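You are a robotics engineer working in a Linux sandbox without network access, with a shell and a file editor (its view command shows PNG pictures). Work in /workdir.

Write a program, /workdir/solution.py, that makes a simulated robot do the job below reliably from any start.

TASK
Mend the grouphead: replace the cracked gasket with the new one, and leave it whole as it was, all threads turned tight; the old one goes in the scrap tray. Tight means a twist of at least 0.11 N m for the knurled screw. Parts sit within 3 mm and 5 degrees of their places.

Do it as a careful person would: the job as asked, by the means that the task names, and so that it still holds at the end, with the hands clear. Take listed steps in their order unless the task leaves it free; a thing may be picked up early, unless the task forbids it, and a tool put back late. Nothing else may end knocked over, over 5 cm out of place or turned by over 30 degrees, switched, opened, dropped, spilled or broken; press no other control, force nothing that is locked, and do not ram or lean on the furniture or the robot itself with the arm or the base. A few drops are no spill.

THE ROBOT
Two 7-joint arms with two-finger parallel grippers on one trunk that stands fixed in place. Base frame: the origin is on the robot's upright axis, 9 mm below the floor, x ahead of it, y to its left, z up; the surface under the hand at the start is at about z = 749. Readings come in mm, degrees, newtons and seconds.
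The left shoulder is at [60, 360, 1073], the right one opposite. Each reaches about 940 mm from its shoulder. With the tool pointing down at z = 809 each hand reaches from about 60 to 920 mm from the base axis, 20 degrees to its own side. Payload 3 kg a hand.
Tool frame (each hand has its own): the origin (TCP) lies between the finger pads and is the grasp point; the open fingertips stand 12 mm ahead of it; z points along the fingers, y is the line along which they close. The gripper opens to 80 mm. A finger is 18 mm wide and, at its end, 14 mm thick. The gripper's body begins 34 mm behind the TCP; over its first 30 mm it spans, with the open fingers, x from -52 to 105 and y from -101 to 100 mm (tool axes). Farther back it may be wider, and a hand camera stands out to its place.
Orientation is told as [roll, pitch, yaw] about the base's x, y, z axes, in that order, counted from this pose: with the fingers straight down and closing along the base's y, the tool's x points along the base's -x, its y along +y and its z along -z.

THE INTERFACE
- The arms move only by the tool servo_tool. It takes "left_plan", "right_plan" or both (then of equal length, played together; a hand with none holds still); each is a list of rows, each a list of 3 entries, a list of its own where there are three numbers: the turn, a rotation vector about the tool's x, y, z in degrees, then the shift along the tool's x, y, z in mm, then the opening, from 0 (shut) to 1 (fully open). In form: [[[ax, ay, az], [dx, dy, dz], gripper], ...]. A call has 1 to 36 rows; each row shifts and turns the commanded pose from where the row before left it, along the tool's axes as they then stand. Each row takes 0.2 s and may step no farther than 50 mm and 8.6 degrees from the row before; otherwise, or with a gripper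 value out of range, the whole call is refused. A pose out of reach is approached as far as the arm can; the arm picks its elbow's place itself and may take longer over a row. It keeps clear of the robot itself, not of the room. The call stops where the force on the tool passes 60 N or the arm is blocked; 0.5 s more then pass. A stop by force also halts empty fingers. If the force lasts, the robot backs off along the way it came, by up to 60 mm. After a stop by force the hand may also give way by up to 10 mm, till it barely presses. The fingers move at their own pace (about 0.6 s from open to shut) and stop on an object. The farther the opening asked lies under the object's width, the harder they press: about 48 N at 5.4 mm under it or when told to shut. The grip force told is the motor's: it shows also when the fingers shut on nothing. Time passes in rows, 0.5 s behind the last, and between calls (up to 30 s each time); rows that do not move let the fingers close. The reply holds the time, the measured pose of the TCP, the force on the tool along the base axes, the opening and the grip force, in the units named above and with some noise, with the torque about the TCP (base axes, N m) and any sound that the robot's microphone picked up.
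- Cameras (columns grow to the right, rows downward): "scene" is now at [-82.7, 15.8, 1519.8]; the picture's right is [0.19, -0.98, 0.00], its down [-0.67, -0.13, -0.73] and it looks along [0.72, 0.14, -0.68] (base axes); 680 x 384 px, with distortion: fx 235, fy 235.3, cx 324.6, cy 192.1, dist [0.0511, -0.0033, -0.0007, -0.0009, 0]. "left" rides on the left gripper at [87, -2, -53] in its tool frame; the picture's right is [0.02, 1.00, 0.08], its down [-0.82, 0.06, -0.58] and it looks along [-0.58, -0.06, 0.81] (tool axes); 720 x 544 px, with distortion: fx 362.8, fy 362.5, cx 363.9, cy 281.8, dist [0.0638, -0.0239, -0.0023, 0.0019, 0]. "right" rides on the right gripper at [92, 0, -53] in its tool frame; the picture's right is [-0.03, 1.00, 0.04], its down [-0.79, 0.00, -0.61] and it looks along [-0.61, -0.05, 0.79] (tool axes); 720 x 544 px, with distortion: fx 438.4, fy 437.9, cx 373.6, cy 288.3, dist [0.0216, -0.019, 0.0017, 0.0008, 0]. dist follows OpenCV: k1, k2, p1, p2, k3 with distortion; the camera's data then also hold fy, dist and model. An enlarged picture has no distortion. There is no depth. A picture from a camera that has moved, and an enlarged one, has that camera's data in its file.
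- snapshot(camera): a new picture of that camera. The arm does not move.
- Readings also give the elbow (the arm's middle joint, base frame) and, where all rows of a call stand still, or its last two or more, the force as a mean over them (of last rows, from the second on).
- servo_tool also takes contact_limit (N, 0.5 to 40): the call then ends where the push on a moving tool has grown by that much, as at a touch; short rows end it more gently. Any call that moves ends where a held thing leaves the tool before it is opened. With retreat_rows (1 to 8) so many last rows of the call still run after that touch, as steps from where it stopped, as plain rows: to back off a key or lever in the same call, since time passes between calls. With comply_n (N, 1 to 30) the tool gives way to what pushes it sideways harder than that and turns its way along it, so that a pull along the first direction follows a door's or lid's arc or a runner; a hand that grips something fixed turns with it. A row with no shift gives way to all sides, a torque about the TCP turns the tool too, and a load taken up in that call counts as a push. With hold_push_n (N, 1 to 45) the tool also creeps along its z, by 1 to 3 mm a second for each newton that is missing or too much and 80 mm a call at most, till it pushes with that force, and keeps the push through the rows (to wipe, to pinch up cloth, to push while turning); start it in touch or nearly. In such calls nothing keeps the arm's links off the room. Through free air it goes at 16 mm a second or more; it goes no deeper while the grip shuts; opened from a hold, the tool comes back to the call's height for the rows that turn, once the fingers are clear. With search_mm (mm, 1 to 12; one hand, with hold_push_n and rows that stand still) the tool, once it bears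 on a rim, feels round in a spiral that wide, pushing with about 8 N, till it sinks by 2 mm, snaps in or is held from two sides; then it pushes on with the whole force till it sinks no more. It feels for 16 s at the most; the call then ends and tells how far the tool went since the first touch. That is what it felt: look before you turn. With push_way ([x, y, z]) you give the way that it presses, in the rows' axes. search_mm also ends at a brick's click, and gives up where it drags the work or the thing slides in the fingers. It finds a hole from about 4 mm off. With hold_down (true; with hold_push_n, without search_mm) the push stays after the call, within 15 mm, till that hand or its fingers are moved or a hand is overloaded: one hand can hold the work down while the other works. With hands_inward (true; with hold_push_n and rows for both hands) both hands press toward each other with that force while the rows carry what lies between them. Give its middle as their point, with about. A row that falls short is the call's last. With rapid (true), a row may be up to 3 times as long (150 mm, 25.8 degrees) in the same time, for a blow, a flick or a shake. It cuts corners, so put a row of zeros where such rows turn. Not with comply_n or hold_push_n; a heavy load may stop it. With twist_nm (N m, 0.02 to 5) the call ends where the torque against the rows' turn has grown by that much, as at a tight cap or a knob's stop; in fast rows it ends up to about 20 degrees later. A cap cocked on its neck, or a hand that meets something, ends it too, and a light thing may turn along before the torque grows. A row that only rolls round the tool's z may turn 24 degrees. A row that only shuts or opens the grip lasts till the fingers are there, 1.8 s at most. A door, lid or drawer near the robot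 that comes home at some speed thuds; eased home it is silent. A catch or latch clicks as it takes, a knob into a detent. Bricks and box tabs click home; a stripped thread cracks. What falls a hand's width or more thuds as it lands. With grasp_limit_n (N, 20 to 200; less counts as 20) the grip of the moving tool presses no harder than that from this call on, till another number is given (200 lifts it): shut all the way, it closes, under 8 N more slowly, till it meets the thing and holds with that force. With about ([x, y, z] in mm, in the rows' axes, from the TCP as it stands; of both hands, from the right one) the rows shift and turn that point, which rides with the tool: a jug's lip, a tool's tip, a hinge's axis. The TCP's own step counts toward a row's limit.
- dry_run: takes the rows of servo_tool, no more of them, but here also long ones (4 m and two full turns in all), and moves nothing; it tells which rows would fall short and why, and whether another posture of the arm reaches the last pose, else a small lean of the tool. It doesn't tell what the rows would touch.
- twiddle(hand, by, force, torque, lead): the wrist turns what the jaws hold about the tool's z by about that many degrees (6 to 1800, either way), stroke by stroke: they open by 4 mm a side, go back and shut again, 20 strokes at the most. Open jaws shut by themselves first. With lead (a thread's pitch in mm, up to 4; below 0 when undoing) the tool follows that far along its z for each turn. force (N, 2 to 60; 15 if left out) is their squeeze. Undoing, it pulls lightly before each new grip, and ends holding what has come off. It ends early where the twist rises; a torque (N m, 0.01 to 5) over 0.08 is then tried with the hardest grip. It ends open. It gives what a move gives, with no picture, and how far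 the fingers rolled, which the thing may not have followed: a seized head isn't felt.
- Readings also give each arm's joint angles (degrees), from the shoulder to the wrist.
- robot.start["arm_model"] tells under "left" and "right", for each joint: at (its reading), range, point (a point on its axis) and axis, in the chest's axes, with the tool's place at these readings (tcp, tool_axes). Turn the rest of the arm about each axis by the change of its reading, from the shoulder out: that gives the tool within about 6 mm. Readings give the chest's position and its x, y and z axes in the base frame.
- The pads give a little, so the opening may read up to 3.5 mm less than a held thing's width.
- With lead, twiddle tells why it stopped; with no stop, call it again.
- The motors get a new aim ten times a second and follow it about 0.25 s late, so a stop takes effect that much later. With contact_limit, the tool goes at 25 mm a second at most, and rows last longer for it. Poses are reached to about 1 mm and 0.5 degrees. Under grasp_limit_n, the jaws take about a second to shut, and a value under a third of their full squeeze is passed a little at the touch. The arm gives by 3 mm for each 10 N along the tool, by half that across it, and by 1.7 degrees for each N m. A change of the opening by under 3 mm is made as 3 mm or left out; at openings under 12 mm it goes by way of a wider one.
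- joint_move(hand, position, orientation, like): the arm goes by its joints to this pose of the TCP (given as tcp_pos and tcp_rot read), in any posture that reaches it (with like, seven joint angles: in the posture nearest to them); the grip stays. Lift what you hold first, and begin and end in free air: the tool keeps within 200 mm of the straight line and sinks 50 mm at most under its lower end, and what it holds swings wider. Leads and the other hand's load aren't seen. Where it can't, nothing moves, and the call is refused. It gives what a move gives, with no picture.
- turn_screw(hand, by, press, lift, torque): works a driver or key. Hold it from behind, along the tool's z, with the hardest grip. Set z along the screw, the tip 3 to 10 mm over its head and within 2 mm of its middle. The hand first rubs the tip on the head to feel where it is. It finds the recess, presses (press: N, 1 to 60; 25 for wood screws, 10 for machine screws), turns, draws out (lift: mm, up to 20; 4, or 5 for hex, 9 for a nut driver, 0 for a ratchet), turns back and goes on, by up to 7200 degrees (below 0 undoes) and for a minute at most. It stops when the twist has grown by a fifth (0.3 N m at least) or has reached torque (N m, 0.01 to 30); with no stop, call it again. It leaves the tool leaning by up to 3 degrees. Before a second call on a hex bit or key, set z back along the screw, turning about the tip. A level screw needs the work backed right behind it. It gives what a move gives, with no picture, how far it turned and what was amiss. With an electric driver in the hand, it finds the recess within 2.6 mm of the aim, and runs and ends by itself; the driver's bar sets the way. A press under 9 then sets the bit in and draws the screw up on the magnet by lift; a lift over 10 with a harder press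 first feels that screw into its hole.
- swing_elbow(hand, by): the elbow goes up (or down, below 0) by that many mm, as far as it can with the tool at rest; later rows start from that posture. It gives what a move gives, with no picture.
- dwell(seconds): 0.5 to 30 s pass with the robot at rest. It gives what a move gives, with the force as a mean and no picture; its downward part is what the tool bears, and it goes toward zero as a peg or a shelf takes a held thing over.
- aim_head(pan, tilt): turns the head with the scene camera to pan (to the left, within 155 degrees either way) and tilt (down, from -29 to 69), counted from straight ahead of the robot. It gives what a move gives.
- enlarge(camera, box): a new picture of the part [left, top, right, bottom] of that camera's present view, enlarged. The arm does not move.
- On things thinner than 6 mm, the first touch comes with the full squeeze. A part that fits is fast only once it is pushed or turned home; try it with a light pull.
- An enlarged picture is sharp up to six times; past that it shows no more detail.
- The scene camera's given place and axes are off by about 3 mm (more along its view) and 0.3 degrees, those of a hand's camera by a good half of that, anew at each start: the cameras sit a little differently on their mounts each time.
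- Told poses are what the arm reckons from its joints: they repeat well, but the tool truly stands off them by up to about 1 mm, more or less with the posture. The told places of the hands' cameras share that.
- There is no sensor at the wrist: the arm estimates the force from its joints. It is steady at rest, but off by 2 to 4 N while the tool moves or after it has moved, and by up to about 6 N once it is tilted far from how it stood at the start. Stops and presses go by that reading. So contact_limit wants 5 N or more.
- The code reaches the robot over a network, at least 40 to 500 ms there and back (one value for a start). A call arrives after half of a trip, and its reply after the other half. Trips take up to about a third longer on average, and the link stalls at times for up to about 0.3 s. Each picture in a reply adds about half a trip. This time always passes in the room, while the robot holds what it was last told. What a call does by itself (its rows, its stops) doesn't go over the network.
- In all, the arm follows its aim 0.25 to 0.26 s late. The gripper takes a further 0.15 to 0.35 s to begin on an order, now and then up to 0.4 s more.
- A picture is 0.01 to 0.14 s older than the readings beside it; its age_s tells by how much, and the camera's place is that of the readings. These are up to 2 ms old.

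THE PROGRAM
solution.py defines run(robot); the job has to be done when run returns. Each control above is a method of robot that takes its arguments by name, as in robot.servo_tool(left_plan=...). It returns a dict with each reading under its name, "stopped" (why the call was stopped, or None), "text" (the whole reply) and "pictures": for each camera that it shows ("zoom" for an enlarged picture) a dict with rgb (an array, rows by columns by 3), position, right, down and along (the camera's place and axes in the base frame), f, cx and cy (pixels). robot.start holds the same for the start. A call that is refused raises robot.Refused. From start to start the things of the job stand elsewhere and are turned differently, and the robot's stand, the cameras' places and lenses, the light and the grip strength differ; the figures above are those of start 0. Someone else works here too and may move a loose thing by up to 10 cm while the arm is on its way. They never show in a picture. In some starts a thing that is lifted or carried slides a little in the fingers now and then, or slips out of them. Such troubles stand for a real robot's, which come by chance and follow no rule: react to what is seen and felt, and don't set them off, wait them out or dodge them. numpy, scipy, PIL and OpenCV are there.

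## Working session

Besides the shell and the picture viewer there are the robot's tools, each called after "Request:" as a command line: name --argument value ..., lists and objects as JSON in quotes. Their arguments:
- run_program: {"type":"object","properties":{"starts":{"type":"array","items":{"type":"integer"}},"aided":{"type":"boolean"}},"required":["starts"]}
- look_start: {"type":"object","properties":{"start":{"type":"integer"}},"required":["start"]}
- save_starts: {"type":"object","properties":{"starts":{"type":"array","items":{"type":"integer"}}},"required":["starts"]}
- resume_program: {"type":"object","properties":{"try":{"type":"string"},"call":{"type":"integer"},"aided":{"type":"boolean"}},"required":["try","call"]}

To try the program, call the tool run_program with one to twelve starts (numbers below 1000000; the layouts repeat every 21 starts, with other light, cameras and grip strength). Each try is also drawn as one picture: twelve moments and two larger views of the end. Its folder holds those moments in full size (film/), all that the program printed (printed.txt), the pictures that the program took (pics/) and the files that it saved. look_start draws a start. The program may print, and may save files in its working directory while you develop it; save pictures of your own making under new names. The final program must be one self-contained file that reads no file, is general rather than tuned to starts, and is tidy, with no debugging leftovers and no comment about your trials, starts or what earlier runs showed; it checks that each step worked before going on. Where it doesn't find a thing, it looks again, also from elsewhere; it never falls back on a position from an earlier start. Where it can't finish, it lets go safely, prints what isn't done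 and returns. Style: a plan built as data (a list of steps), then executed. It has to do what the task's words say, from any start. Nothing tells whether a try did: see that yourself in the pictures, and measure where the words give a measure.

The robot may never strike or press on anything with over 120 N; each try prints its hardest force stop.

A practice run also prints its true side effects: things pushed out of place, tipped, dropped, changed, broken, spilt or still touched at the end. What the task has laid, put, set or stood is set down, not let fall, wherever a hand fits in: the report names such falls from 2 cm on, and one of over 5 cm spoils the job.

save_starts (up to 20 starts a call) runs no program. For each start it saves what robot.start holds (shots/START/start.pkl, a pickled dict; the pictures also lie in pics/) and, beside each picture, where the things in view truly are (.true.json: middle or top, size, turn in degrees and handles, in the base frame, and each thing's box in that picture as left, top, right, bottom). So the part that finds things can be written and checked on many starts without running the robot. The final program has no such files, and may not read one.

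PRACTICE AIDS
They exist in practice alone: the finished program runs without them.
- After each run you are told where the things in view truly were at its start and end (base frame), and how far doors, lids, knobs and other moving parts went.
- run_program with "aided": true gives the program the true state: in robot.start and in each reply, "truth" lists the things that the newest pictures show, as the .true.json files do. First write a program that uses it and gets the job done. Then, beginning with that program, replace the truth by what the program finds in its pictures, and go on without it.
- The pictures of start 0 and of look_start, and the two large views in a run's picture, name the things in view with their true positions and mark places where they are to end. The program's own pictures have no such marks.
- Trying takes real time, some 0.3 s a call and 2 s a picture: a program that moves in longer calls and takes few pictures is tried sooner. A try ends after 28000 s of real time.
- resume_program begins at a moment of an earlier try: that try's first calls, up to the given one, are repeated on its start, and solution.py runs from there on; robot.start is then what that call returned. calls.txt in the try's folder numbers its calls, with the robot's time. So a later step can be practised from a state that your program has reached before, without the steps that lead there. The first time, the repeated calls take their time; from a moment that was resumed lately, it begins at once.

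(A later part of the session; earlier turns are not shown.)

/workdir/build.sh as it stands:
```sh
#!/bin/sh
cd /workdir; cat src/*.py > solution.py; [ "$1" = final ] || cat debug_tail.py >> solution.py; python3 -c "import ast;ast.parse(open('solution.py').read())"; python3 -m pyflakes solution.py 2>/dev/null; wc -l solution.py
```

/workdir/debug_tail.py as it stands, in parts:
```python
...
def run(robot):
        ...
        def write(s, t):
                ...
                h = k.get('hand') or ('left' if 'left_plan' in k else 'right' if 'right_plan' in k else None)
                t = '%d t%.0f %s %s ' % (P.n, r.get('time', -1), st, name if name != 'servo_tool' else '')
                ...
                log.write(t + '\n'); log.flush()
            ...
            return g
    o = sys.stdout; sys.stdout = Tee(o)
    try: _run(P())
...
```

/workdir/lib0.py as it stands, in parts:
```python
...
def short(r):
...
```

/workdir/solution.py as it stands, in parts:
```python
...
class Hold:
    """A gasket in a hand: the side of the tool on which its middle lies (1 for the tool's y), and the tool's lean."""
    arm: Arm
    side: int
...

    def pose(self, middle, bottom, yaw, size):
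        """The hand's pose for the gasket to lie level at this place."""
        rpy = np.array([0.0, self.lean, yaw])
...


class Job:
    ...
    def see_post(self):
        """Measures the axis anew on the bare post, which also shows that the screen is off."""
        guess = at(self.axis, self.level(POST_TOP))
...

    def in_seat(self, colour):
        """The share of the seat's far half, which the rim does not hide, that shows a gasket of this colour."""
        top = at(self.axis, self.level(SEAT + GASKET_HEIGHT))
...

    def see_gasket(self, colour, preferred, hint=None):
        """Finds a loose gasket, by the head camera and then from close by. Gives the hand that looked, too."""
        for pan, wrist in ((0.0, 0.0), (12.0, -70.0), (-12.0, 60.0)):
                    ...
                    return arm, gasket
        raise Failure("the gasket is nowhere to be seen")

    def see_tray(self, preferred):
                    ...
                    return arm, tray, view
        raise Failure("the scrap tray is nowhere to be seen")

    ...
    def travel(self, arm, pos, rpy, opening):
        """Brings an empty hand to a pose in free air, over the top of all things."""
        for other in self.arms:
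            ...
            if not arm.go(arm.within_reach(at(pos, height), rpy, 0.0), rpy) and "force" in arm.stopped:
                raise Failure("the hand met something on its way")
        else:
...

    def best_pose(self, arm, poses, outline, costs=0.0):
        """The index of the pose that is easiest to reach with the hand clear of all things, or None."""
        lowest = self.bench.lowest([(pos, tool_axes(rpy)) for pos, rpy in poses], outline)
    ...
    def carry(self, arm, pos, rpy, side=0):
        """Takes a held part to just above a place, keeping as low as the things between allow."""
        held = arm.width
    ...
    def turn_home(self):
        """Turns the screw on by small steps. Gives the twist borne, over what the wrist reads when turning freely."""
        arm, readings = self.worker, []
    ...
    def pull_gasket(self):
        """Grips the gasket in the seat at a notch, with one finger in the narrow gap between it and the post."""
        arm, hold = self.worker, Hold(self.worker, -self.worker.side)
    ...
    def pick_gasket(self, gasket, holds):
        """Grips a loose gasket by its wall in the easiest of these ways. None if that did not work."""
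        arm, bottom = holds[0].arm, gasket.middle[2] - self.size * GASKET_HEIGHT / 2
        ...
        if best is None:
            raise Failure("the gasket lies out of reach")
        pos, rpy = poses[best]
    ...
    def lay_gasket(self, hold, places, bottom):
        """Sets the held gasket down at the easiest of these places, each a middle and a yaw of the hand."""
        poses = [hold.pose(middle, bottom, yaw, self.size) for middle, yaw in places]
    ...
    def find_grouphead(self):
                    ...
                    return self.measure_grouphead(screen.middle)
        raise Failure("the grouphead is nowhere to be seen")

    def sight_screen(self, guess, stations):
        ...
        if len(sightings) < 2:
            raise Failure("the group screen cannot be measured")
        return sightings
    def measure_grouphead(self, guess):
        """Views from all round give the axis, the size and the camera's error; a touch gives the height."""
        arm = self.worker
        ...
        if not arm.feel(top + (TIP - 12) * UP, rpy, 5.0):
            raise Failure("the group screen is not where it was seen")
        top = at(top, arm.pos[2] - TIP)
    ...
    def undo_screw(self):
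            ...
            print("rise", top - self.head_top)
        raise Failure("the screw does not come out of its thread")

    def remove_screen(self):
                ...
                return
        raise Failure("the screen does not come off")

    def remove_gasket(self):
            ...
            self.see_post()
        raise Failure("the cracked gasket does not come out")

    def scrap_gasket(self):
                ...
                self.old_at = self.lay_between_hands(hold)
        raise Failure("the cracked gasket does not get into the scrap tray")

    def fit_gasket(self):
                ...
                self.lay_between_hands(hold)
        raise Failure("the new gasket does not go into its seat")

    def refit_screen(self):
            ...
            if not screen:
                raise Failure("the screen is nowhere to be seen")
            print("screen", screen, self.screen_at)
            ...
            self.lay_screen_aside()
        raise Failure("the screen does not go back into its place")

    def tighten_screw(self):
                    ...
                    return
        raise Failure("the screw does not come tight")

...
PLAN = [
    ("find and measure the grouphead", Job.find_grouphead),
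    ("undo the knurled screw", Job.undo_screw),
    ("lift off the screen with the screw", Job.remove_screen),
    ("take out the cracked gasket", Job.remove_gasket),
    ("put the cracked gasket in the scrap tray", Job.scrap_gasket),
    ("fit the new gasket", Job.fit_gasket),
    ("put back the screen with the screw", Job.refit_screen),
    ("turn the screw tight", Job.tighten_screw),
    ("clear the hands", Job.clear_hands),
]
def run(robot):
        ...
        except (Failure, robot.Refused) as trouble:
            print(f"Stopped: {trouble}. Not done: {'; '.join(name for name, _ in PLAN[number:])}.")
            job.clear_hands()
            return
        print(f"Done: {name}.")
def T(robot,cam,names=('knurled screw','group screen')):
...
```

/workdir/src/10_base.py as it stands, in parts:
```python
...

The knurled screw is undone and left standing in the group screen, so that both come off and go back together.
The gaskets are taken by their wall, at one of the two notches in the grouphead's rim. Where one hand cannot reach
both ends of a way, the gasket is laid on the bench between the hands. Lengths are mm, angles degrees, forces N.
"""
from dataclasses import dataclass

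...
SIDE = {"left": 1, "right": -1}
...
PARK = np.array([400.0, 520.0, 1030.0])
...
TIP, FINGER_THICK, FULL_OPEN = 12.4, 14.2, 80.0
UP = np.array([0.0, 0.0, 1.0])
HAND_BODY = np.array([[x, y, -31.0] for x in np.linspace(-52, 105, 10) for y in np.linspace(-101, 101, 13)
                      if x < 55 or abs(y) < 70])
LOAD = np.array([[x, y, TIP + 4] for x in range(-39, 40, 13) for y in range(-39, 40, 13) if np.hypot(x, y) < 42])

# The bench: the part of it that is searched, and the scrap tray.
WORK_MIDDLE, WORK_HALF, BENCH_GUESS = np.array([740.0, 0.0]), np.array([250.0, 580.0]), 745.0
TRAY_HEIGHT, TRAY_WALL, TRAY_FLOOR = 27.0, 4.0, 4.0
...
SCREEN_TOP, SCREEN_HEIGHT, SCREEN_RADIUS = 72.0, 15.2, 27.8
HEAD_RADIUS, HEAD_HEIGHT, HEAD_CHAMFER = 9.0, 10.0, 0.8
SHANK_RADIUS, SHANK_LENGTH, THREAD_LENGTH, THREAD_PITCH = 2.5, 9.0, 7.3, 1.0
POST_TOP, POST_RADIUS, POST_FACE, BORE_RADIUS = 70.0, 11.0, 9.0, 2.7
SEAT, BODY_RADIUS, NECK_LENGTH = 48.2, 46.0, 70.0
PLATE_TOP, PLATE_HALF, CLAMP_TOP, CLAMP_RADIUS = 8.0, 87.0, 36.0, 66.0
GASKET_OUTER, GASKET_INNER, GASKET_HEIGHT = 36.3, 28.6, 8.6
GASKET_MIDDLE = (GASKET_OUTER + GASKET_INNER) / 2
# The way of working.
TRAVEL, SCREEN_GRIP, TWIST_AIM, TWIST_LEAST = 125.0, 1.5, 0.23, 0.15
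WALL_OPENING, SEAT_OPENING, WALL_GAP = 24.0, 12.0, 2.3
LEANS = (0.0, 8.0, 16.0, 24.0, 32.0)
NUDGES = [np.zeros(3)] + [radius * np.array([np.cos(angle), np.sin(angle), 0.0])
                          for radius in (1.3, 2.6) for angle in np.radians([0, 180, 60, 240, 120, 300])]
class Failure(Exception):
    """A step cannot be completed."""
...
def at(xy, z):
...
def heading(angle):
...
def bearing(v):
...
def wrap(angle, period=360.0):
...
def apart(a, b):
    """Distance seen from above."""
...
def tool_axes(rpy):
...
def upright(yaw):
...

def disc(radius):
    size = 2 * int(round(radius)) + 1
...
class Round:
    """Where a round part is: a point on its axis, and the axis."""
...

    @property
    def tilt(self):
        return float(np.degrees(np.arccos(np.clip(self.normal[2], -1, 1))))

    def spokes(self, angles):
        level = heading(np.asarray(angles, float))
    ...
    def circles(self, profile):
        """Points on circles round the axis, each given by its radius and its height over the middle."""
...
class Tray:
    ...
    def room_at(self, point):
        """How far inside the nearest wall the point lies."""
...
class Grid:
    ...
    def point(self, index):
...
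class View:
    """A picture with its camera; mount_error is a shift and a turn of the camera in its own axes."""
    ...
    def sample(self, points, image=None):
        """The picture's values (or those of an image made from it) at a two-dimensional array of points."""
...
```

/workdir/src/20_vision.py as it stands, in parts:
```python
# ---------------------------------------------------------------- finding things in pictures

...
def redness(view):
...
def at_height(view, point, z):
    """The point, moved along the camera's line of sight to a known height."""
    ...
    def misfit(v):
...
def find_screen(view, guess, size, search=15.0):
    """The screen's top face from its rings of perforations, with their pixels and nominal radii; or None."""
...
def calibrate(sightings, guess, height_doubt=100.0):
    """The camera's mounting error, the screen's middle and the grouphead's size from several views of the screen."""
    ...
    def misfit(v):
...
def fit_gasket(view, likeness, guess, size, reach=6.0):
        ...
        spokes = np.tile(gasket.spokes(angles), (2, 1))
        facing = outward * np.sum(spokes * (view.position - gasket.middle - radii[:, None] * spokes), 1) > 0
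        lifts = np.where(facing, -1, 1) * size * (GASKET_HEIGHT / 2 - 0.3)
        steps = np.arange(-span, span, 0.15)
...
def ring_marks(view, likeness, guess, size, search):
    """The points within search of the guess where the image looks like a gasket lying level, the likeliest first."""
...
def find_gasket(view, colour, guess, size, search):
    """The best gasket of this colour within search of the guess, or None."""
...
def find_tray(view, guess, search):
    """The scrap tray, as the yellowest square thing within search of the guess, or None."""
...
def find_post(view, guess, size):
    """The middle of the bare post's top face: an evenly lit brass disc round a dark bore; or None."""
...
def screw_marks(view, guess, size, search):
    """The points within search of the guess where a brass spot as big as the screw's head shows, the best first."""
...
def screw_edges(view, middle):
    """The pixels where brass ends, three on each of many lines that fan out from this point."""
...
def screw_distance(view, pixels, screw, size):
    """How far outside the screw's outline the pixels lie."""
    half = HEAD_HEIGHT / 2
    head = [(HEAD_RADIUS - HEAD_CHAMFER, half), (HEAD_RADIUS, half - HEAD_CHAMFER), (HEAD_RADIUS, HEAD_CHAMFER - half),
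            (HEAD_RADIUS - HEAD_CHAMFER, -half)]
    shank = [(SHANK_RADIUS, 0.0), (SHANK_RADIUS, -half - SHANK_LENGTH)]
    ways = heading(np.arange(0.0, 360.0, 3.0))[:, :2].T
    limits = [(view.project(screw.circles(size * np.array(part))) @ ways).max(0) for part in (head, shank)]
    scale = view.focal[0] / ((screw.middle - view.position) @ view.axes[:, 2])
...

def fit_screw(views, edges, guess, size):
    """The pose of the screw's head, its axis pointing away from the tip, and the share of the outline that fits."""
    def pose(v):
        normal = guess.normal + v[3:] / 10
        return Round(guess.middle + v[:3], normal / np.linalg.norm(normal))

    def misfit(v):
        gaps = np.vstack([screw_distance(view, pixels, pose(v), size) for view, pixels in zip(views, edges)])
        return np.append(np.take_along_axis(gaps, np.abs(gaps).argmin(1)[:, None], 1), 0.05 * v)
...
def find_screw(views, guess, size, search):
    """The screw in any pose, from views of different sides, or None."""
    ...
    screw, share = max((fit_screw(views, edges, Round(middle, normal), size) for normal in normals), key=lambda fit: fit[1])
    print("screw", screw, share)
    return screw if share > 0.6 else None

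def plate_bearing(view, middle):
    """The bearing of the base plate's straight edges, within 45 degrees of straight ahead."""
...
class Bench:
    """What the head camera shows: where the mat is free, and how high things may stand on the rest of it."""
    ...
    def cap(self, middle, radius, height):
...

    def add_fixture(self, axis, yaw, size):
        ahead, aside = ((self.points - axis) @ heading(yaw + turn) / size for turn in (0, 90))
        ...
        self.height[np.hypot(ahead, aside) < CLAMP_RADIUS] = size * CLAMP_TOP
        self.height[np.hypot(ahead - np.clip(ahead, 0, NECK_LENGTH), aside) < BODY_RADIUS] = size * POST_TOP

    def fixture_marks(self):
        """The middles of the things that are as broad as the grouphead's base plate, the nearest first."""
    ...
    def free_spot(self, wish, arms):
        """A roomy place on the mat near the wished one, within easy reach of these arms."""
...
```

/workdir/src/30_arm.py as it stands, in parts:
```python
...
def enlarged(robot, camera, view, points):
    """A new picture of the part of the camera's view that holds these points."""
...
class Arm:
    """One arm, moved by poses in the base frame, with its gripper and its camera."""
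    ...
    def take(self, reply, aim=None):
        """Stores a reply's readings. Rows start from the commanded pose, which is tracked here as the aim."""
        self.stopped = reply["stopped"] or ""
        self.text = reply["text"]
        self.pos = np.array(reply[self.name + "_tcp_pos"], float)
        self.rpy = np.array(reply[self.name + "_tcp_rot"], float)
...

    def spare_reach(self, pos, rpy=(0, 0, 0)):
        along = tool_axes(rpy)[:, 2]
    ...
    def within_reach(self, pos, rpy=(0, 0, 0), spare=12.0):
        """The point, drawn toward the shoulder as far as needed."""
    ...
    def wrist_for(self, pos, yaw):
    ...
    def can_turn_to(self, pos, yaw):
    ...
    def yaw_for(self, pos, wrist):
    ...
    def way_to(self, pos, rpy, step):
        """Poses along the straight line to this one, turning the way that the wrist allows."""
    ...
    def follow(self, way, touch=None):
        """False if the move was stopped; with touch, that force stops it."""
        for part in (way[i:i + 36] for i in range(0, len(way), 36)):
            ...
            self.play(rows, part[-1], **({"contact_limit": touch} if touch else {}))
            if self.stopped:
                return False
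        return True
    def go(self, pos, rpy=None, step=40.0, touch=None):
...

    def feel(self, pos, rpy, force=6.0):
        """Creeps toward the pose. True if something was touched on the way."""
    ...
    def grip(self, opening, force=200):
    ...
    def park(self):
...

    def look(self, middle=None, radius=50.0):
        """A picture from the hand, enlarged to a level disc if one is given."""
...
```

```bash
cd /workdir && mkdir -p old && cp -r src old/src_024b && python3 - <<'E'
def sub(p,pairs):
    t=open(p).read()
    for a,b in pairs:
        assert t.count(a)==1,(p,a,t.count(a))
        t=t.replace(a,b)
    open(p,'w').write(t)
sub('src/10_base.py',[
("""The knurled screw is undone and left standing in the group screen, so that both come off and go back together.
The gaskets are taken by their wall, at one of the two notches in the grouphead's rim. Where one hand cannot reach
both ends of a way, the gasket is laid on the bench between the hands. Lengths are mm, angles degrees, forces N.
""","""The knurled screw is undone and left in the group screen, which keeps it while the gaskets are changed. It then
stands on the bench for as long as it takes to put the screen back. The gaskets are taken by their wall, at one of the
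two notches in the grouphead's rim. Where one hand cannot reach both ends of a way, the gasket is laid on the bench
between the hands. Lengths are in mm, angles in degrees, forces in N and twists in N m.
"""),
("HEAD_RADIUS, HEAD_HEIGHT, HEAD_CHAMFER = 9.0, 10.0, 0.8\nSHANK_RADIUS, SHANK_LENGTH, THREAD_LENGTH, THREAD_PITCH = 2.5, 9.0, 7.3, 1.0\n",
"""HEAD_RADIUS, HEAD_HEIGHT, SCREW_TIP, THREAD_LENGTH, THREAD_PITCH = 9.0, 10.0, 14.0, 7.3, 1.0
HEAD_PROFILE = np.array([[8.1, 5.0], [8.9, 4.2], [8.9, -4.2], [8.1, -5.0]])
SHANK_PROFILE = np.array([[2.6, 0.0], [2.6, -13.0], [1.9, -SCREW_TIP]])
SCREW_PROPPED = 53.0
"""),
("LOAD = np.array([[x, y, TIP + 4] for x in range(-39, 40, 13) for y in range(-39, 40, 13) if np.hypot(x, y) < 42])\n",
"""LOAD = np.array([[x, y, TIP + 4] for x in range(-39, 40, 13) for y in range(-39, 40, 13) if np.hypot(x, y) < 42])
FINGERS = LOAD * [0.5, 0.6, 1.0]
SCREW_LOAD = FINGERS + [0.0, 0.0, 16.0]
"""),
("TRAVEL, SCREEN_GRIP, TWIST_AIM, TWIST_LEAST = 125.0, 1.5, 0.23, 0.15","TRAVEL, SCREEN_GRIP, SCREW_GRIP, TWIST_AIM, TWIST_LEAST = 125.0, 1.5, 9.4, 0.23, 0.15"),
("""def disc(radius):""","""def facing(normal, yaw):
    \"\"\"The orientation in which the fingers point against this normal.\"\"\"
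    ahead, aside = heading(yaw + np.array([0.0, 90.0])) @ normal
    return np.array([-np.degrees(np.arcsin(aside)), np.degrees(np.arctan2(ahead, normal[2])), yaw])


def disc(radius):"""),
])
sub('src/20_vision.py',[
("""    half = HEAD_HEIGHT / 2
    head = [(HEAD_RADIUS - HEAD_CHAMFER, half), (HEAD_RADIUS, half - HEAD_CHAMFER), (HEAD_RADIUS, HEAD_CHAMFER - half),
            (HEAD_RADIUS - HEAD_CHAMFER, -half)]
    shank = [(SHANK_RADIUS, 0.0), (SHANK_RADIUS, -half - SHANK_LENGTH)]
""",""),
("screw.circles(size * np.array(part))) @ ways).max(0) for part in (head, shank)]","screw.circles(size * part)) @ ways).max(0) for part in (HEAD_PROFILE, SHANK_PROFILE)]"),
("def fit_screw(views, edges, guess, size):","def fit_screw(views, edges, guess, size, may_tilt=True):"),
("normal = guess.normal + v[3:] / 10\n        return Round(guess.middle + v[:3], normal / np.linalg.norm(normal))\n\n    def misfit(v):\n        gaps","normal = guess.normal + may_tilt * v[3:] / 10\n        return Round(guess.middle + v[:3], normal / np.linalg.norm(normal))\n\n    def misfit(v):\n        gaps"),
("""    print("screw", screw, share)
""","""    if screw.tilt < 25:
        screw, share = fit_screw(views, edges, Round(screw.middle, UP), size, may_tilt=False)
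"""),
("facing = outward * np.sum","toward = outward * np.sum"),("np.where(facing, -1, 1)","np.where(toward, -1, 1)"),
("""    def add_fixture(""","""    def add(self, top, radius):
        near = np.linalg.norm((self.points - top)[..., :2], axis=-1) < radius
        self.height[near] = np.maximum(self.height[near], top[2] - self.z)

    def add_fixture("""),
("< BODY_RADIUS] = size * POST_TOP","< BODY_RADIUS] = size * SCREEN_TOP"),
])
sub('src/30_arm.py',[
('''"""False if the move was stopped; with touch, that force stops it."""''','''"""False if the move was stopped or fell short; with touch, that force stops it."""'''),
("""            if self.stopped:
                return False""","""            if self.stopped or np.linalg.norm(self.pos - pos) > 6.0:
                return False"""),
("""    def look(self, middle""","""    def unfold(self, toward):
        \"\"\"Takes a folded arm out by its joints, so that it works with the elbow up and no joint near its end.\"\"\"
        if apart(self.pos, self.shoulder) < 420:
            angle = bearing(toward - self.shoulder)
            pos = at(self.shoulder + 560 * heading(angle), PARK[2] - 60)
            with suppress(self.robot.Refused):
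                self.take(self.robot.joint_move(hand=self.name, position=pos.tolist(), orientation=[0.0, 0.0, angle],
                                                like=[-self.side * angle, 15, 0, 120, 0, 45, 0]))

    def look(self, middle"""),
("""    def spare_reach(self""","""    @property
    def holding(self):
        return self.opening == 0 and self.width > 2.0

    def spare_reach(self"""),
("""        self.text = reply["text"]
""",""),
])
sub('src/10_base.py',[("from dataclasses import dataclass","from contextlib import suppress\nfrom dataclasses import dataclass")])
E
cat > src/40_job.py <<'E'
# ---------------------------------------------------------------- the job

@dataclass
class Hold:
    """A gasket in a hand: the side of the tool on which its middle lies (1 for the tool's y), and the tool's lean."""
    arm: Arm
    side: int
    lean: float = 0.0

    @property
    def load(self):
        return np.vstack([LOAD + [0, self.side * GASKET_MIDDLE, 0], FINGERS])

    def pose(self, middle, bottom, yaw, size):
        """The hand's pose for the gasket to lie level at this place."""
        rpy = np.array([0.0, self.lean, yaw])
        axes = tool_axes(rpy)
        wall = at(middle, bottom + WALL_GAP + 3.0) - self.side * size * GASKET_MIDDLE * axes[:, 1]
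        return wall - (TIP - 3.0) * axes[:, 2], rpy


class Job:
    def __init__(self, robot):
        self.robot = robot
        self.arms = [Arm(robot, name) for name in SIDE]
        self.bench_z, self.size = BENCH_GUESS, 1.0
        self.bench = self.worker = self.axis = self.yaw = None
        self.screen_at = self.screw_at = self.old_at = None

    def level(self, height):
        return self.bench_z + self.size * height

    def on_axis(self, height):
        return at(self.axis, self.level(height))

    @property
    def round_head(self):
        """An opening with which the fingers pass the screw's head."""
        return 2 * self.size * HEAD_RADIUS + 12

    # ------------------------------------------------------------ looking

    def survey(self, pan=0.0):
        for arm in self.arms:
            arm.park()
        self.robot.aim_head(pan=pan, tilt=43.0)
        whole = View(self.robot.snapshot(camera="scene")["pictures"]["scene"])
        corners = np.array([at(WORK_MIDDLE + WORK_HALF * [i, j], self.bench_z) for i in (-1, 1) for j in (-1, 1)])
        self.bench = Bench(View(enlarged(self.robot, "scene", whole, corners)), self.bench_z)
        if self.axis is not None:
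            self.bench.add_fixture(self.axis, self.yaw, self.size)
        return self.bench

    def arm_for(self, point, preferred=None):
        if preferred and preferred.spare_reach(point + TIP * UP) > 10:
            return preferred
        return max(self.arms, key=lambda arm: arm.spare_reach(point))

    def look_at(self, arm, point, height, radius=None, wrist=0.0):
        pos = arm.within_reach(at(point, max(point[2] + height, self.level(TRAVEL))))
        self.travel(arm, pos, upright(arm.yaw_for(pos, wrist)), FULL_OPEN)
        return arm.look() if radius is None else arm.look(point, radius)

    def screen_near(self, guess, search):
        for wrist in (0.0, -70.0):
            view = self.look_at(self.worker, guess, 50.0 + search, 30.0 + search, wrist)
            found = find_screen(view, guess, self.size, search)
            if found:
                return view, found[0]
        return None, None

    def see_screen(self):
        """Finds the screen where it was left, or else on and around the grouphead."""
        around = [self.on_axis(SCREEN_HEIGHT) + 130 * heading(angle) for angle in (180.0, 110.0, 250.0, 45.0, 315.0)]
        for guess, search in [(self.screen_at, 15.0), (self.screen_at, 100.0), (self.on_axis(SCREEN_TOP), 60.0),
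                              *((point, 90.0) for point in around)]:
            view, screen = self.screen_near(guess, search)
            if screen and search > 15:
                view, screen = self.screen_near(screen.middle, 15.0)
            if screen:
                for z in map(self.level, (SCREEN_HEIGHT, SCREEN_TOP)):
                    if screen.tilt < 3 and abs(screen.middle[2] - z) < 3.5:
                        screen = Round(at_height(view, screen.middle, z), UP)
                self.screen_at = screen.middle
                return screen
        raise Failure("the screen is nowhere to be seen")

    def screw_near(self, guess):
        views = [self.look_at(self.worker, guess, 60.0, 45.0, wrist) for wrist in (-140.0, 80.0, -20.0)]
        return find_screw(views, guess, self.size, 25.0)

    def screw_places(self):
        """Where the screw may be: where it was left, around that, on the grouphead, anywhere on the bench."""
        yield self.screw_at
        lying = self.level(HEAD_RADIUS)
        for guess, search in ((at(self.screw_at, lying), 110.0), (self.on_axis(SCREEN_TOP + HEAD_RADIUS), 35.0)):
            for wrist in (0.0, -150.0):
                yield from screw_marks(self.look_at(self.worker, guess, 150.0, wrist=wrist), guess, self.size, search)[:2]
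        yield from screw_marks(self.survey().view, at(WORK_MIDDLE, lying), self.size, WORK_HALF)

    def see_screw(self):
        for place in self.screw_places():
            screw = self.screw_near(place)
            if screw:
                self.screw_at = screw.middle
                return screw
        raise Failure("the screw is nowhere to be seen")

    def see_post(self):
        """Measures the axis anew on the bare post, which also shows that the screen is off."""
        guess = self.on_axis(POST_TOP)
        marks = [find_post(self.look_at(self.worker, guess, 55.0, 45.0, wrist), guess, self.size)
                 for wrist in (-90.0, 90.0)]
        marks = [mark for mark in marks if mark is not None]
        if marks:
            self.axis = at(np.mean(marks, 0), self.bench_z)
        return bool(marks)

    def in_seat(self, colour):
        """The share of the seat's far half, which the rim does not hide, that shows a gasket of this colour."""
        top = self.on_axis(SEAT + GASKET_HEIGHT)
        view = self.look_at(self.worker, top, 110.0, 50.0)
        away = bearing(top - view.position) + np.arange(-80.0, 81.0, 4.0)
        band, inside = (view.sample(top + self.size * radius * heading(away)[None], colour(view))
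                        for radius in (GASKET_MIDDLE - 1, GASKET_INNER - 9))
        return float(np.mean(band > np.percentile(inside, 25) + 0.6))

    def see_gasket(self, colour, preferred, hint=None):
        """Finds a loose gasket, by the head camera and then from close by. Gives the hand that looked, too."""
        for pan, wrist in ((0.0, 0.0), (12.0, -70.0), (-12.0, 60.0)):
            view = self.survey(pan).view
            lying = self.level(GASKET_HEIGHT / 2)
            marks = ring_marks(view, colour(view), at(WORK_MIDDLE, lying), self.size, WORK_HALF)
            for mark in ([] if hint is None else [at(hint, lying)]) + marks + [self.on_axis(SEAT)]:
                arm = self.arm_for(mark, preferred)
                gasket = find_gasket(self.look_at(arm, mark, 150.0, wrist=wrist), colour, mark, self.size, 110.0)
                if gasket:
                    arm = self.arm_for(gasket.middle, preferred)
                    close = self.look_at(arm, gasket.middle, 90.0, 70.0, wrist)
                    gasket = find_gasket(close, colour, gasket.middle, self.size, 25.0)
                if gasket:
                    if gasket.tilt < 6 and gasket.middle[2] < lying + 12:
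                        gasket = Round(at_height(close, gasket.middle, lying), UP)
                    self.bench.cap(gasket.middle, 46.0 * self.size, max(0.0, gasket.middle[2] - lying))
                    return arm, gasket
        raise Failure("the gasket is nowhere to be seen")

    def see_tray(self, preferred):
        for pan, wrist in ((0.0, 0.0), (12.0, -70.0), (-12.0, 60.0)):
            tray = self.survey(pan).tray
            if tray:
                arm = self.arm_for(tray.middle, preferred)
                view = self.look_at(arm, tray.middle, 170.0, wrist=wrist)
                tray = find_tray(view, tray.middle, 110.0)
                if tray:
                    return arm, tray, view
        raise Failure("the scrap tray is nowhere to be seen")

    # ------------------------------------------------------------ moving

    def travel(self, arm, pos, rpy, opening):
        """Brings an empty hand to a pose in free air, over the top of all things."""
        for other in self.arms:
            if other is not arm:
                other.park()
        arm.unfold(pos)
        if apart(arm.pos, pos) > 3 or np.abs(wrap(arm.rpy - rpy)).max() > 3:
            height = max(pos[2], self.level(TRAVEL))
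            arm.rise(self.level(TRAVEL))
            if not arm.go(arm.within_reach(at(pos, height), rpy, 0.0), rpy) and "force" in arm.stopped:
                raise Failure("the hand met something on its way")
        else:
            arm.rise(pos[2])
        if abs(arm.width - opening) > 2:
            arm.grip(opening)
        return np.linalg.norm(arm.aim_pos - pos) < 1.5 or arm.go(pos, rpy, 20.0)

    def best_pose(self, arm, poses, outline, costs=0.0):
        """The index of the pose that is easiest to reach with the hand clear of all things, or None."""
        lowest = self.bench.lowest([(pos, tool_axes(rpy)) for pos, rpy in poses], outline)
        crowding = np.maximum(lowest - [pos[2] for pos, _ in poses], 0)
        reach = np.array([arm.spare_reach(pos, rpy) if arm.can_turn_to(pos, rpy[2]) else -1.0 for pos, rpy in poses])
        wrist = np.array([arm.wrist_for(pos, rpy[2]) for pos, rpy in poses])
        cost = costs + 40 * (crowding > 0) + 2 * crowding - 0.5 * np.minimum(reach, 25) + 0.03 * np.abs(wrist - arm.wrist)
        return int(np.argmin(np.where(reach > 4, cost, np.inf))) if reach.max() > 4 else None

    def carry(self, arm, pos, rpy, load):
        """Takes a held part to just above a place, keeping as low as the things between allow."""
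        held = arm.width
        way = [(arm.aim_pos, arm.aim_axes)] + arm.way_to(at(pos, arm.aim_pos[2]), rpy, 18.0)
        floor = self.bench.lowest(way, np.vstack([HAND_BODY, load])) + 3.0
        floor = ndimage.maximum_filter1d(np.maximum(floor, self.bench_z + TIP + 18), 3)
        floor[0] = max(floor[0], arm.pos[2] + 14)
        steps = np.arange(len(way))
        heights = np.max(floor - 14.0 * np.abs(steps[:, None] - steps), 1)
        return arm.holding and arm.go(at(arm.aim_pos, heights[0]), step=10.0) and arm.width > held - 3.5 \
            and arm.follow([(at(p, z), axes) for (p, axes), z in zip(way, heights)][1:]) and arm.width > held - 3.5

    def let_go(self, arm):
        arm.grip(arm.width + 9.0)
        arm.go(arm.aim_pos - 25 * arm.aim_axes[:, 2], step=8.0)

    def deliver(self, arm, pos, rpy, load):
        """Carries a held part to a pose, lowers it till it touches and lets go. False if it did not get there."""
        if not self.carry(arm, pos, rpy, load) or not arm.go(pos + 6 * UP, rpy, 4.0, 7.0):
            return False
        if not arm.feel(pos - 8 * UP, rpy, 5.0) or not arm.holding or arm.pos[2] > pos[2] + 5:
            return False
        self.let_go(arm)
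        return True

    def put_down(self, arm):
        """Sets whatever the hand still holds down right below it."""
        if arm.holding:
            arm.go(at(arm.pos, self.bench_z + TIP), None, 3.0, 6.0)
            self.let_go(arm)

    def spot_near(self, point):
        """A free place for the working hand, beyond this point as seen from the grouphead."""
        return self.bench.free_spot(self.axis + 200 * heading(bearing(point - self.axis)), [self.worker])

    # ------------------------------------------------------------ the screw

    def feel_head(self):
        """How far the screw's head, or what lies on the axis in its stead, stands above its place when tight."""
        rpy, seated = upright(self.yaw), self.on_axis(SCREEN_TOP + HEAD_HEIGHT) + TIP * UP
        self.travel(self.worker, seated + (self.size * THREAD_LENGTH + 6) * UP, rpy, 3.0)
        self.worker.feel(seated - 5 * UP, rpy, 5.0)
        return self.worker.pos[2] - seated[2]

    def straddle_head(self, rise):
        rpy, pos = upright(self.yaw), self.on_axis(SCREEN_TOP + HEAD_HEIGHT / 2) + (rise + SCREW_GRIP) * UP
        self.travel(self.worker, pos + 11 * UP, rpy, self.round_head)
        self.worker.go(pos, rpy, 3.0, 6.0)

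    def twiddle(self, by, **options):
        self.worker.take(self.robot.twiddle(hand=self.worker.name, by=by, **options))
        self.worker.opening = self.worker.width
        return self.worker.stopped

    def turn_home(self):
        """Turns the screw on by small steps. Gives the twist borne, over what the wrist reads when turning freely."""
        arm, readings = self.worker, []

        def step():
            arm.play([[[0, 0, 1.25], [0, 0, 0], arm.opening / FULL_OPEN]] * 2)
            return arm.twist

        free = np.mean([step() for _ in range(7)][2:])
        arm.grip(0.0)
        while len(readings) < 4 or len(readings) < 16 and np.mean(readings[-3:]) < TWIST_AIM:
            readings.append(step() - free)
        held = arm.holding
        arm.grip(self.round_head)
        return held * np.convolve(readings, np.ones(3) / 3, "valid").max()

    def pick_screw(self, screw):
        """Grips the screw across its head, leaning the hand so that it can turn a lying screw toward upright.

        Gives the tilt at which the screw can then be set down, or None if the grip failed.
        """
        arm, along = self.worker, bearing(screw.normal)
        if screw.tilt == 0:
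            ways = [(upright(self.yaw + turn), 0.0, 0.1 * abs(turn)) for turn in range(-180, 180, 30)]
        else:
            tilt = 0.0 if screw.tilt < 62 else max(SCREW_PROPPED, screw.tilt - 60)
            ways = [([0.0, max(0.0, screw.tilt - tilt - 20), along], tilt, 0.0),
                    (upright(along), screw.tilt, 30.0), (upright(along + 180), -screw.tilt, 30.0)]
        poses = [(screw.middle - SCREW_GRIP * tool_axes(rpy)[:, 2], np.array(rpy)) for rpy, _, _ in ways]
        best = self.best_pose(arm, poses, HAND_BODY, np.array([cost for _, _, cost in ways]))
        if best is None:
            raise Failure("the screw lies out of reach")
        pos, rpy = poses[best]
        self.travel(arm, pos + 20 * UP, rpy, self.round_head)
        arm.go(pos, rpy, 3.0, 6.0)
        if arm.pos[2] < pos[2] + 3 and abs(arm.grip(0.0, 30) - 2 * self.size * HEAD_RADIUS) < 3.5:
            return ways[best][1]
        arm.grip(self.round_head)
        return None

    def screw_in_hand(self, normal):
        arm = self.worker
        guess = Round(arm.pos + SCREW_GRIP * arm.axes[:, 2], normal)
        view = arm.look(guess.middle, 28.0)
        screw, share = fit_screw([view], [screw_edges(view, guess.middle)], guess, self.size)
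        return screw if share > 0.6 else None

    def standing_pose(self, screw, place):
        """The hand's pose for the held screw to stand upright with its tip on this place."""
        arm = self.worker
        rpy = np.array([0.0, arm.rpy[1], arm.rpy[2]])
        lean = facing(screw.normal, rpy[2])[1]
        rpy[1] -= lean if abs(lean) > 3.5 else 0.0
        tip = screw.middle - self.size * SCREW_TIP * screw.normal
        return place - tool_axes(rpy) @ arm.axes.T @ (tip - arm.pos), rpy

    def set_screw_aside(self, tilt):
        arm = self.worker
        spot = self.spot_near(self.screw_at)
        yaw = arm.yaw_for(spot, 0.0 if tilt >= 0 else -180.0)
        screw = Round(spot, Rotation.from_euler("yz", [tilt, yaw], degrees=True).apply(UP))
        self.screw_at = spot + (spot[2] - screw.circles(self.size * np.vstack([HEAD_PROFILE, SHANK_PROFILE]))[:, 2].min()) * UP
        rpy = np.array([0.0, tilt - self.screw_lean, yaw])
        pose = self.screw_at - SCREW_GRIP * tool_axes(rpy)[:, 2], rpy
        if self.carry(arm, *pose, SCREW_LOAD):
            screw = tilt == 0 and self.screw_in_hand(UP)
            if screw and screw.tilt < 25:
                pose = self.standing_pose(screw, spot)
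            arm.go(pose[0] + 5 * UP, pose[1], 3.0, 6.0)
            arm.feel(pose[0] - 5 * UP, pose[1], 5.0)
            self.let_go(arm)
        else:
            self.put_down(arm)
            self.screw_at = at(arm.pos, self.screw_at[2])

    def insert_screw(self):
        """Puts the held screw's tip into the hole; a touch beside the hole tells how deep it has to sink."""
        arm, hole = self.worker, self.screen_at
        if not self.carry(arm, hole, [0.0, -self.screw_lean, self.yaw], SCREW_LOAD):
            return False
        above = arm.aim_pos[2]
        for shift in NUDGES[:7]:
            screw = self.screw_in_hand(UP)
            if not screw or screw.tilt > 25:
                return False
            view = arm.look(hole, 42.0)
            found = find_screen(view, hole, self.size)
            hole = at_height(view, found[0].middle, hole[2]) if found else hole
            if apart(hole, self.axis) > 2.5:
                return False
            pos, rpy = self.standing_pose(screw, at(0.7 * hole + 0.3 * self.axis + shift, hole[2]))
            depths = []
            for aim in (pos + 7.0 * self.size * heading(rpy[2] + 90), pos):
                arm.go(at(arm.aim_pos, max(arm.aim_pos[2], pos[2] + 4)), None, 2.0)
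                arm.settle(aim + 4 * UP, rpy)
                arm.go(aim - 8 * UP, rpy, 0.7, 5.0)
                depths.append(pos[2] - arm.pos[2])
            if arm.holding and depths[1] > depths[0] + 1.2:
                self.let_go(arm)
                return True
            arm.go(at(arm.pos, above), rpy, 4.0)
        return False

    # ------------------------------------------------------------ the gaskets

    def pull_gasket(self):
        """Grips the gasket in the seat at a notch, with one finger in the narrow gap between it and the post."""
        arm, hold = self.worker, Hold(self.worker, -self.worker.side)
        pos, rpy = hold.pose(self.axis, self.level(SEAT), self.yaw, self.size)
        notch = heading(self.yaw + 90.0 * arm.side)
        self.travel(arm, at(pos + notch, self.level(POST_TOP) + TIP + 5), rpy, SEAT_OPENING)
        for outward in (0.8, -0.2, 1.8, -1.2):
            arm.go(at(pos + outward * notch, arm.pos[2] + 2), rpy, 2.0)
            arm.feel(pos + outward * notch, rpy, 8.0)
            if arm.pos[2] < pos[2] + 3:
                return hold if self.grip_wall(arm) else None
        return None

    def grip_wall(self, arm):
        if abs(arm.grip(0.0, 30) - self.size * (GASKET_OUTER - GASKET_INNER)) < 3.5:
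            return True
        arm.grip(SEAT_OPENING)
        return False

    def pick_gasket(self, gasket, holds):
        """Grips a loose gasket by its wall in the easiest of these ways. None if that did not work."""
        arm, bottom = holds[0].arm, gasket.middle[2] - self.size * GASKET_HEIGHT / 2
        choices = [(hold, yaw) for hold in holds for yaw in np.arange(0.0, 360.0, 10.0)]
        rises = [self.size * GASKET_MIDDLE * gasket.spokes(yaw - 90.0 * hold.side)[2] for hold, yaw in choices]
        poses = [hold.pose(gasket.middle, bottom + rise, yaw, self.size) for (hold, yaw), rise in zip(choices, rises)]
        fingers = [[0.0, side * (WALL_OPENING / 2 + FINGER_THICK), TIP - 3.0] for side in (-1, 1)]
        best = self.best_pose(arm, poses, np.vstack([HAND_BODY, fingers]), np.array([h.lean for h, _ in choices]))
        if best is None:
            raise Failure("the gasket lies out of reach")
        pos, rpy = poses[best]
        self.travel(arm, pos + 16 * UP, rpy, WALL_OPENING)
        if arm.feel(pos - (10 if gasket.tilt < 6 else 2) * UP, rpy):
            arm.go(at(pos, arm.pos[2] + WALL_GAP - 0.05 * rpy[1]), rpy)
        return choices[best][0] if self.grip_wall(arm) else None

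    def lay_gasket(self, hold, places, bottom):
        """Sets the held gasket down at the easiest of these places, each a middle and a yaw of the hand."""
        poses = [hold.pose(middle, bottom, yaw, self.size) for middle, yaw in places]
        best = self.best_pose(hold.arm, poses, HAND_BODY)
        return best is not None and self.deliver(hold.arm, *poses[best], hold.load)

    def lay_between_hands(self, hold):
        spot = self.bench.free_spot(at([self.axis[0] - 190, 0], self.bench_z), self.arms)
        if self.lay_gasket(hold, [(spot, yaw) for yaw in np.arange(0.0, 360.0, 10.0)], self.bench_z):
            return spot
        self.put_down(hold.arm)
        return hold.arm.pos

    def lay_in_tray(self, hold, tray):
        corners = tray.bearing + np.arange(45.0, 360.0, 90.0)
        places = [(tray.middle - 4 * heading(corner), corner + 90.0 * hold.side) for corner in corners]
        return self.lay_gasket(hold, places, self.bench_z + TRAY_FLOOR)

    def insert_gasket(self, hold):
        """Lowers the held gasket into the seat, feeling round wherever it lands on the rim."""
        arm = hold.arm
        pos, rpy = hold.pose(self.axis, self.level(SEAT), self.yaw, self.size)
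        if not self.carry(arm, pos, rpy, hold.load):
            return False
        expected = self.on_axis(SEAT + GASKET_HEIGHT / 2) + arm.pos - pos
        view = arm.look(expected, 55.0)
        gasket, share = fit_gasket(view, redness(view), Round(expected, UP), self.size)
        if share < 0.35 or gasket.tilt > 5:
            return False
        post = find_post(view, self.on_axis(POST_TOP), self.size)
        pos = at(arm.pos + (self.axis if post is None else post) - at_height(view, gasket.middle, expected[2]), pos[2])
        for shift in NUDGES:
            arm.settle(pos + shift + 20 * UP, rpy)
            arm.feel(pos + shift - 4 * UP, rpy, 7.0)
            if not arm.holding:
                break
            if arm.pos[2] < pos[2] + 1.5:
                arm.opening = SEAT_OPENING
                arm.go(arm.aim_pos + 0.8 * heading(self.yaw + 90.0 * arm.side), rpy, 0.2)
                arm.go(arm.aim_pos + 30 * UP, rpy, 4.0)
                return True
            arm.go(at(arm.pos, pos[2] + 20), rpy, 5.0)
        return False

    # ------------------------------------------------------------ the screen

    def pick_screen(self, screen):
        arm, rpy, width = self.worker, facing(screen.normal, self.yaw), 2 * self.size * SCREEN_RADIUS
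        self.travel(arm, screen.middle + (TIP + 12) * screen.normal, rpy, width + 14)
        if arm.go(screen.middle + SCREEN_GRIP * screen.normal, rpy, 3.0, 7.0) and abs(arm.grip(0.0, 25) - width) < 4:
            return True
        arm.grip(width + 14)
        return False

    def lay_screen_aside(self):
        arm = self.worker
        spot = self.spot_near(self.axis + heading(bearing(arm.shoulder - self.axis) - 20 * arm.side))
        if not self.deliver(arm, at(spot, self.level(SCREEN_HEIGHT) + SCREEN_GRIP), upright(self.yaw), LOAD):
            self.put_down(arm)
        self.screen_at = at(arm.pos, self.level(SCREEN_HEIGHT))

    def place_screen(self):
        arm, rpy, place = self.worker, upright(self.yaw), self.on_axis(SCREEN_TOP)
        if not self.carry(arm, place, rpy, LOAD):
            return False
        expected = arm.pos - SCREEN_GRIP * UP
        found = find_screen(arm.look(expected, 40.0), expected, self.size)
        if found and found[0].tilt > 6:
            return False
        pos = place + arm.pos - (found[0].middle if found else expected)
        arm.settle(pos + 5 * UP, rpy)
        arm.feel(pos - 4 * UP, rpy)
        self.let_go(arm)
        self.screen_at = place
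        return True

    # ------------------------------------------------------------ the steps

    def find_grouphead(self):
        for pan in (0.0, 15.0, -15.0):
            for mark in self.survey(pan).fixture_marks():
                self.worker = self.arm_for(mark)
                _, screen = self.screen_near(at(mark, self.level(SCREEN_TOP)), 50.0)
                if screen:
                    self.worker, self.screen_at = self.arm_for(screen.middle), screen.middle
                    return
        raise Failure("the grouphead is nowhere to be seen")

    def sight_screen(self, guess, stations):
        arm, sightings = self.worker, []
        for wrist, height in stations:
            pos = arm.within_reach(guess + height * UP, spare=4.0)
            self.travel(arm, pos, upright(arm.yaw_for(pos, wrist)), FULL_OPEN)
            view = arm.look(guess, 42.0)
            found = find_screen(view, guess, self.size)
            if found:
                sightings.append((view, *found[1:]))
        if len(sightings) < 2:
            raise Failure("the group screen cannot be measured")
        return sightings

    def measure_grouphead(self):
        """Views from all round give the axis, the size and the camera's error; a touch gives the height."""
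        arm = self.worker
        sightings = self.sight_screen(self.screen_at, ((0, 130), (-80, 90), (-165, 60)))
        arm.mount_error, top, self.size = calibrate(sightings, self.screen_at)
        rpy = upright(arm.rpy[2])
        self.travel(arm, top + (TIP + 14) * UP, rpy, self.round_head)
        if not arm.feel(top + (TIP - 12) * UP, rpy, 5.0):
            raise Failure("the group screen is not where it was seen")
        top = at(top, arm.pos[2] - TIP)
        sightings += self.sight_screen(top, ((-165, 20), (-90, 20), (90, 20), (0, 20)))
        arm.mount_error, top, self.size = calibrate(sightings, top, height_doubt=0.05)
        self.bench_z = top[2] - self.size * SCREEN_TOP
        self.axis, self.screen_at = at(top, self.bench_z), top
        self.yaw = plate_bearing(self.look_at(arm, top, 130.0), self.on_axis(PLATE_TOP))

    def undo_screw(self):
        arm = self.worker
        for _ in range(9):
            self.straddle_head(self.feel_head())
            stopped = self.twiddle(-1800, force=40, lead=-0.85 * self.size * THREAD_PITCH)
            if "come off" in stopped:
                arm.opening = 0.0
                arm.feel(at(self.axis, arm.pos[2] - 15), None, 5.0)
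                return self.let_go(arm)
        raise Failure("the screw does not come out of its thread")

    def remove_screen(self):
        for _ in range(4):
            self.survey()
            if self.pick_screen(self.see_screen()):
                self.lay_screen_aside()
            if self.see_post():
                return
        raise Failure("the screen does not come off")

    def remove_gasket(self):
        for _ in range(5):
            arm, tray, _ = self.see_tray(self.worker)
            hold = self.pull_gasket()
            if hold and arm is hold.arm and self.lay_in_tray(hold, tray):
                self.old_at = tray.middle
            elif hold:
                self.old_at = self.lay_between_hands(hold)
            if self.old_at is not None and (not hold or self.in_seat(darkness) < 0.8):
                return
            self.see_post()
        raise Failure("the cracked gasket does not come out")

    def scrap_gasket(self):
        for _ in range(7):
            tray_arm, tray, view = self.see_tray(self.worker)
            gasket = find_gasket(view, darkness, at(tray.middle, self.level(GASKET_HEIGHT)), self.size, 40.0)
            if gasket and gasket.tilt < 8 and tray.room_at(gasket.middle) > 0.75 * self.size * GASKET_OUTER:
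                return
            arm, gasket = self.see_gasket(darkness, tray_arm, self.old_at)
            hold = self.pick_gasket(gasket, [Hold(arm, side, lean) for side in (1, -1) for lean in LEANS])
            if hold and not (arm is tray_arm and self.lay_in_tray(hold, tray)):
                self.old_at = self.lay_between_hands(hold)
        raise Failure("the cracked gasket does not get into the scrap tray")

    def fit_gasket(self):
        self.see_post()
        for _ in range(8):
            arm, gasket = self.see_gasket(redness, self.worker)
            direct = arm is self.worker and arm.spare_reach(gasket.middle + TIP * UP) > 10 and gasket.tilt < 4
            holds = [Hold(arm, -arm.side)] if direct else [Hold(arm, side, lean) for side in (1, -1) for lean in LEANS]
            hold = self.pick_gasket(gasket, holds)
            if hold and direct:
                self.insert_gasket(hold)
            if arm.holding:
                self.lay_between_hands(hold)
            elif self.in_seat(redness) > 0.85:
                return
        raise Failure("the new gasket does not go into its seat")

    def stand_screw_aside(self):
        screen = self.see_screen()
        self.screw_at = screen.middle + self.size * HEAD_HEIGHT / 2 * screen.normal
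        screw = Round(self.screw_at, screen.normal)
        for _ in range(4):
            self.survey()
            tilt = self.pick_screw(screw)
            if tilt is not None:
                self.set_screw_aside(tilt)
            screw = self.see_screw()
            if apart(screw.middle, self.see_screen().middle) > 65:
                return
        raise Failure("the screw does not come out of the screen")

    def refit_screen(self):
        for _ in range(6):
            screen = self.see_screen()
            if screen.tilt == 0 and np.linalg.norm(screen.middle - self.on_axis(SCREEN_TOP)) < 1.6:
                return
            self.see_post()
            self.survey().add(self.screw_at + HEAD_RADIUS * UP, 2 * HEAD_RADIUS)
            if self.pick_screen(self.see_screen()) and not self.place_screen():
                self.lay_screen_aside()
        raise Failure("the screen does not go back into its place")

    def refit_screw(self):
        for _ in range(9):
            self.refit_screen()
            self.survey()
            screw = self.see_screw()
            tilt = self.pick_screw(screw)
            if tilt is None:
                continue
            if screw.tilt > 0 or not self.insert_screw():
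                self.set_screw_aside(tilt)
            elif self.feel_head() > 3.0:
                return
        raise Failure("the screw does not go back into its hole")

    def tighten_screw(self):
        rise = self.feel_head()
        for _ in range(12):
            self.straddle_head(rise)
            stopped = self.twiddle(1800, force=20, lead=0.95 * self.size * THREAD_PITCH, torque=TWIST_LEAST)
            rise = self.feel_head()
            if rise < -2.5 or "nothing" in stopped:
                self.refit_screw()
                rise = self.feel_head()
            elif stopped and rise < 2.0:
                self.straddle_head(rise)
                if self.turn_home() > TWIST_LEAST:
                    return
        raise Failure("the screw does not come tight")

    def clear_hands(self):
        for arm in self.arms:
            self.put_down(arm)
            arm.park()


PLAN = [
    ("find the grouphead", Job.find_grouphead),
    ("measure the grouphead", Job.measure_grouphead),
    ("undo the knurled screw", Job.undo_screw),
    ("lift off the screen with the screw", Job.remove_screen),
    ("take out the cracked gasket", Job.remove_gasket),
    ("put the cracked gasket in the scrap tray", Job.scrap_gasket),
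    ("fit the new gasket", Job.fit_gasket),
    ("take the screw out of the screen", Job.stand_screw_aside),
    ("put back the screen", Job.refit_screen),
    ("put back the screw", Job.refit_screw),
    ("turn the screw tight", Job.tighten_screw),
    ("clear the hands", Job.clear_hands),
]


def run(robot):
    job = Job(robot)
    for number, (name, step) in enumerate(PLAN):
        try:
            step(job)
        except (Failure, robot.Refused) as trouble:
            print(f"Stopped: {trouble}. Not done: {'; '.join(name for name, _ in PLAN[number:])}.")
            job.clear_hands()
            return
        print(f"Done: {name}.")
E
cat > sub.py <<'E'
def sub(p,pairs):
    t=open(p).read()
    for a,b in pairs:
        assert t.count(a)==1,(p,a,t.count(a))
        t=t.replace(a,b)
    open(p,'w').write(t)
E
python3 - <<'E'
from sub import sub
sub('src/30_arm.py',[("""    def feel(self""","""    def settle(self, pos, rpy):
        \"\"\"Goes slowly to a pose near by, and makes up for what the arm misses it by.\"\"\"
        for _ in range(4):
            if not self.go(pos, rpy, 3.0) or apart(self.pos, pos) < 0.45:
                return

    def feel(self""")])
sub('src/40_job.py',[("""            return ways[best][1]
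""","""            self.screw_lean = facing(screw.normal, rpy[2])[1] - rpy[1]
            return ways[best][1]
"""),("self.screen_at = self.screw_at = self.old_at = None","self.screen_at = self.screw_at = self.screw_lean = self.old_at = None")])
sub('debug_tail.py',[("    o = sys.stdout;","""    def short(v):
        if isinstance(v, Round): return 'R(%s t%.1f b%.0f)' % (v.middle, v.tilt, bearing(v.normal))
        if isinstance(v, (tuple, list)): return '(' + ' '.join(short(x) for x in v[:4]) + ')'
        if isinstance(v, np.ndarray): return str(v) if v.size < 8 else '#%d' % len(v)
        if isinstance(v, Arm): return v.name
        if isinstance(v, Hold): return 'H(%s %d %d)' % (v.arm.name, v.side, v.lean)
        if isinstance(v, View): return ''
        return '%.2f' % v if isinstance(v, float) else str(v)
    def watch(f, name):
        def play(*a, **k):
            r = f(*a, **k)
            if not (name.startswith('fit_') and sys._getframe(1).f_code.co_name in ('<genexpr>', '<listcomp>', 'find_gasket')):
                log.write('= %s %s\\n' % (name, short(r)))
            if name == 'measure_grouphead': j = a[0]; print('measured', j.axis, j.size, j.yaw, j.worker.mount_error)
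            return r
        return play
    for n in 'find_screen find_screw fit_screw fit_gasket find_gasket find_post find_tray'.split(): globals()[n] = watch(globals()[n], n)
    for n in 'measure_grouphead see_screen in_seat feel_head turn_home pick_screw standing_pose insert_screw insert_gasket pick_gasket pull_gasket carry deliver'.split(): setattr(Job, n, watch(getattr(Job, n), n))
    o = sys.stdout;""")])
E
./build.sh
```

```text
1394 solution.py
```

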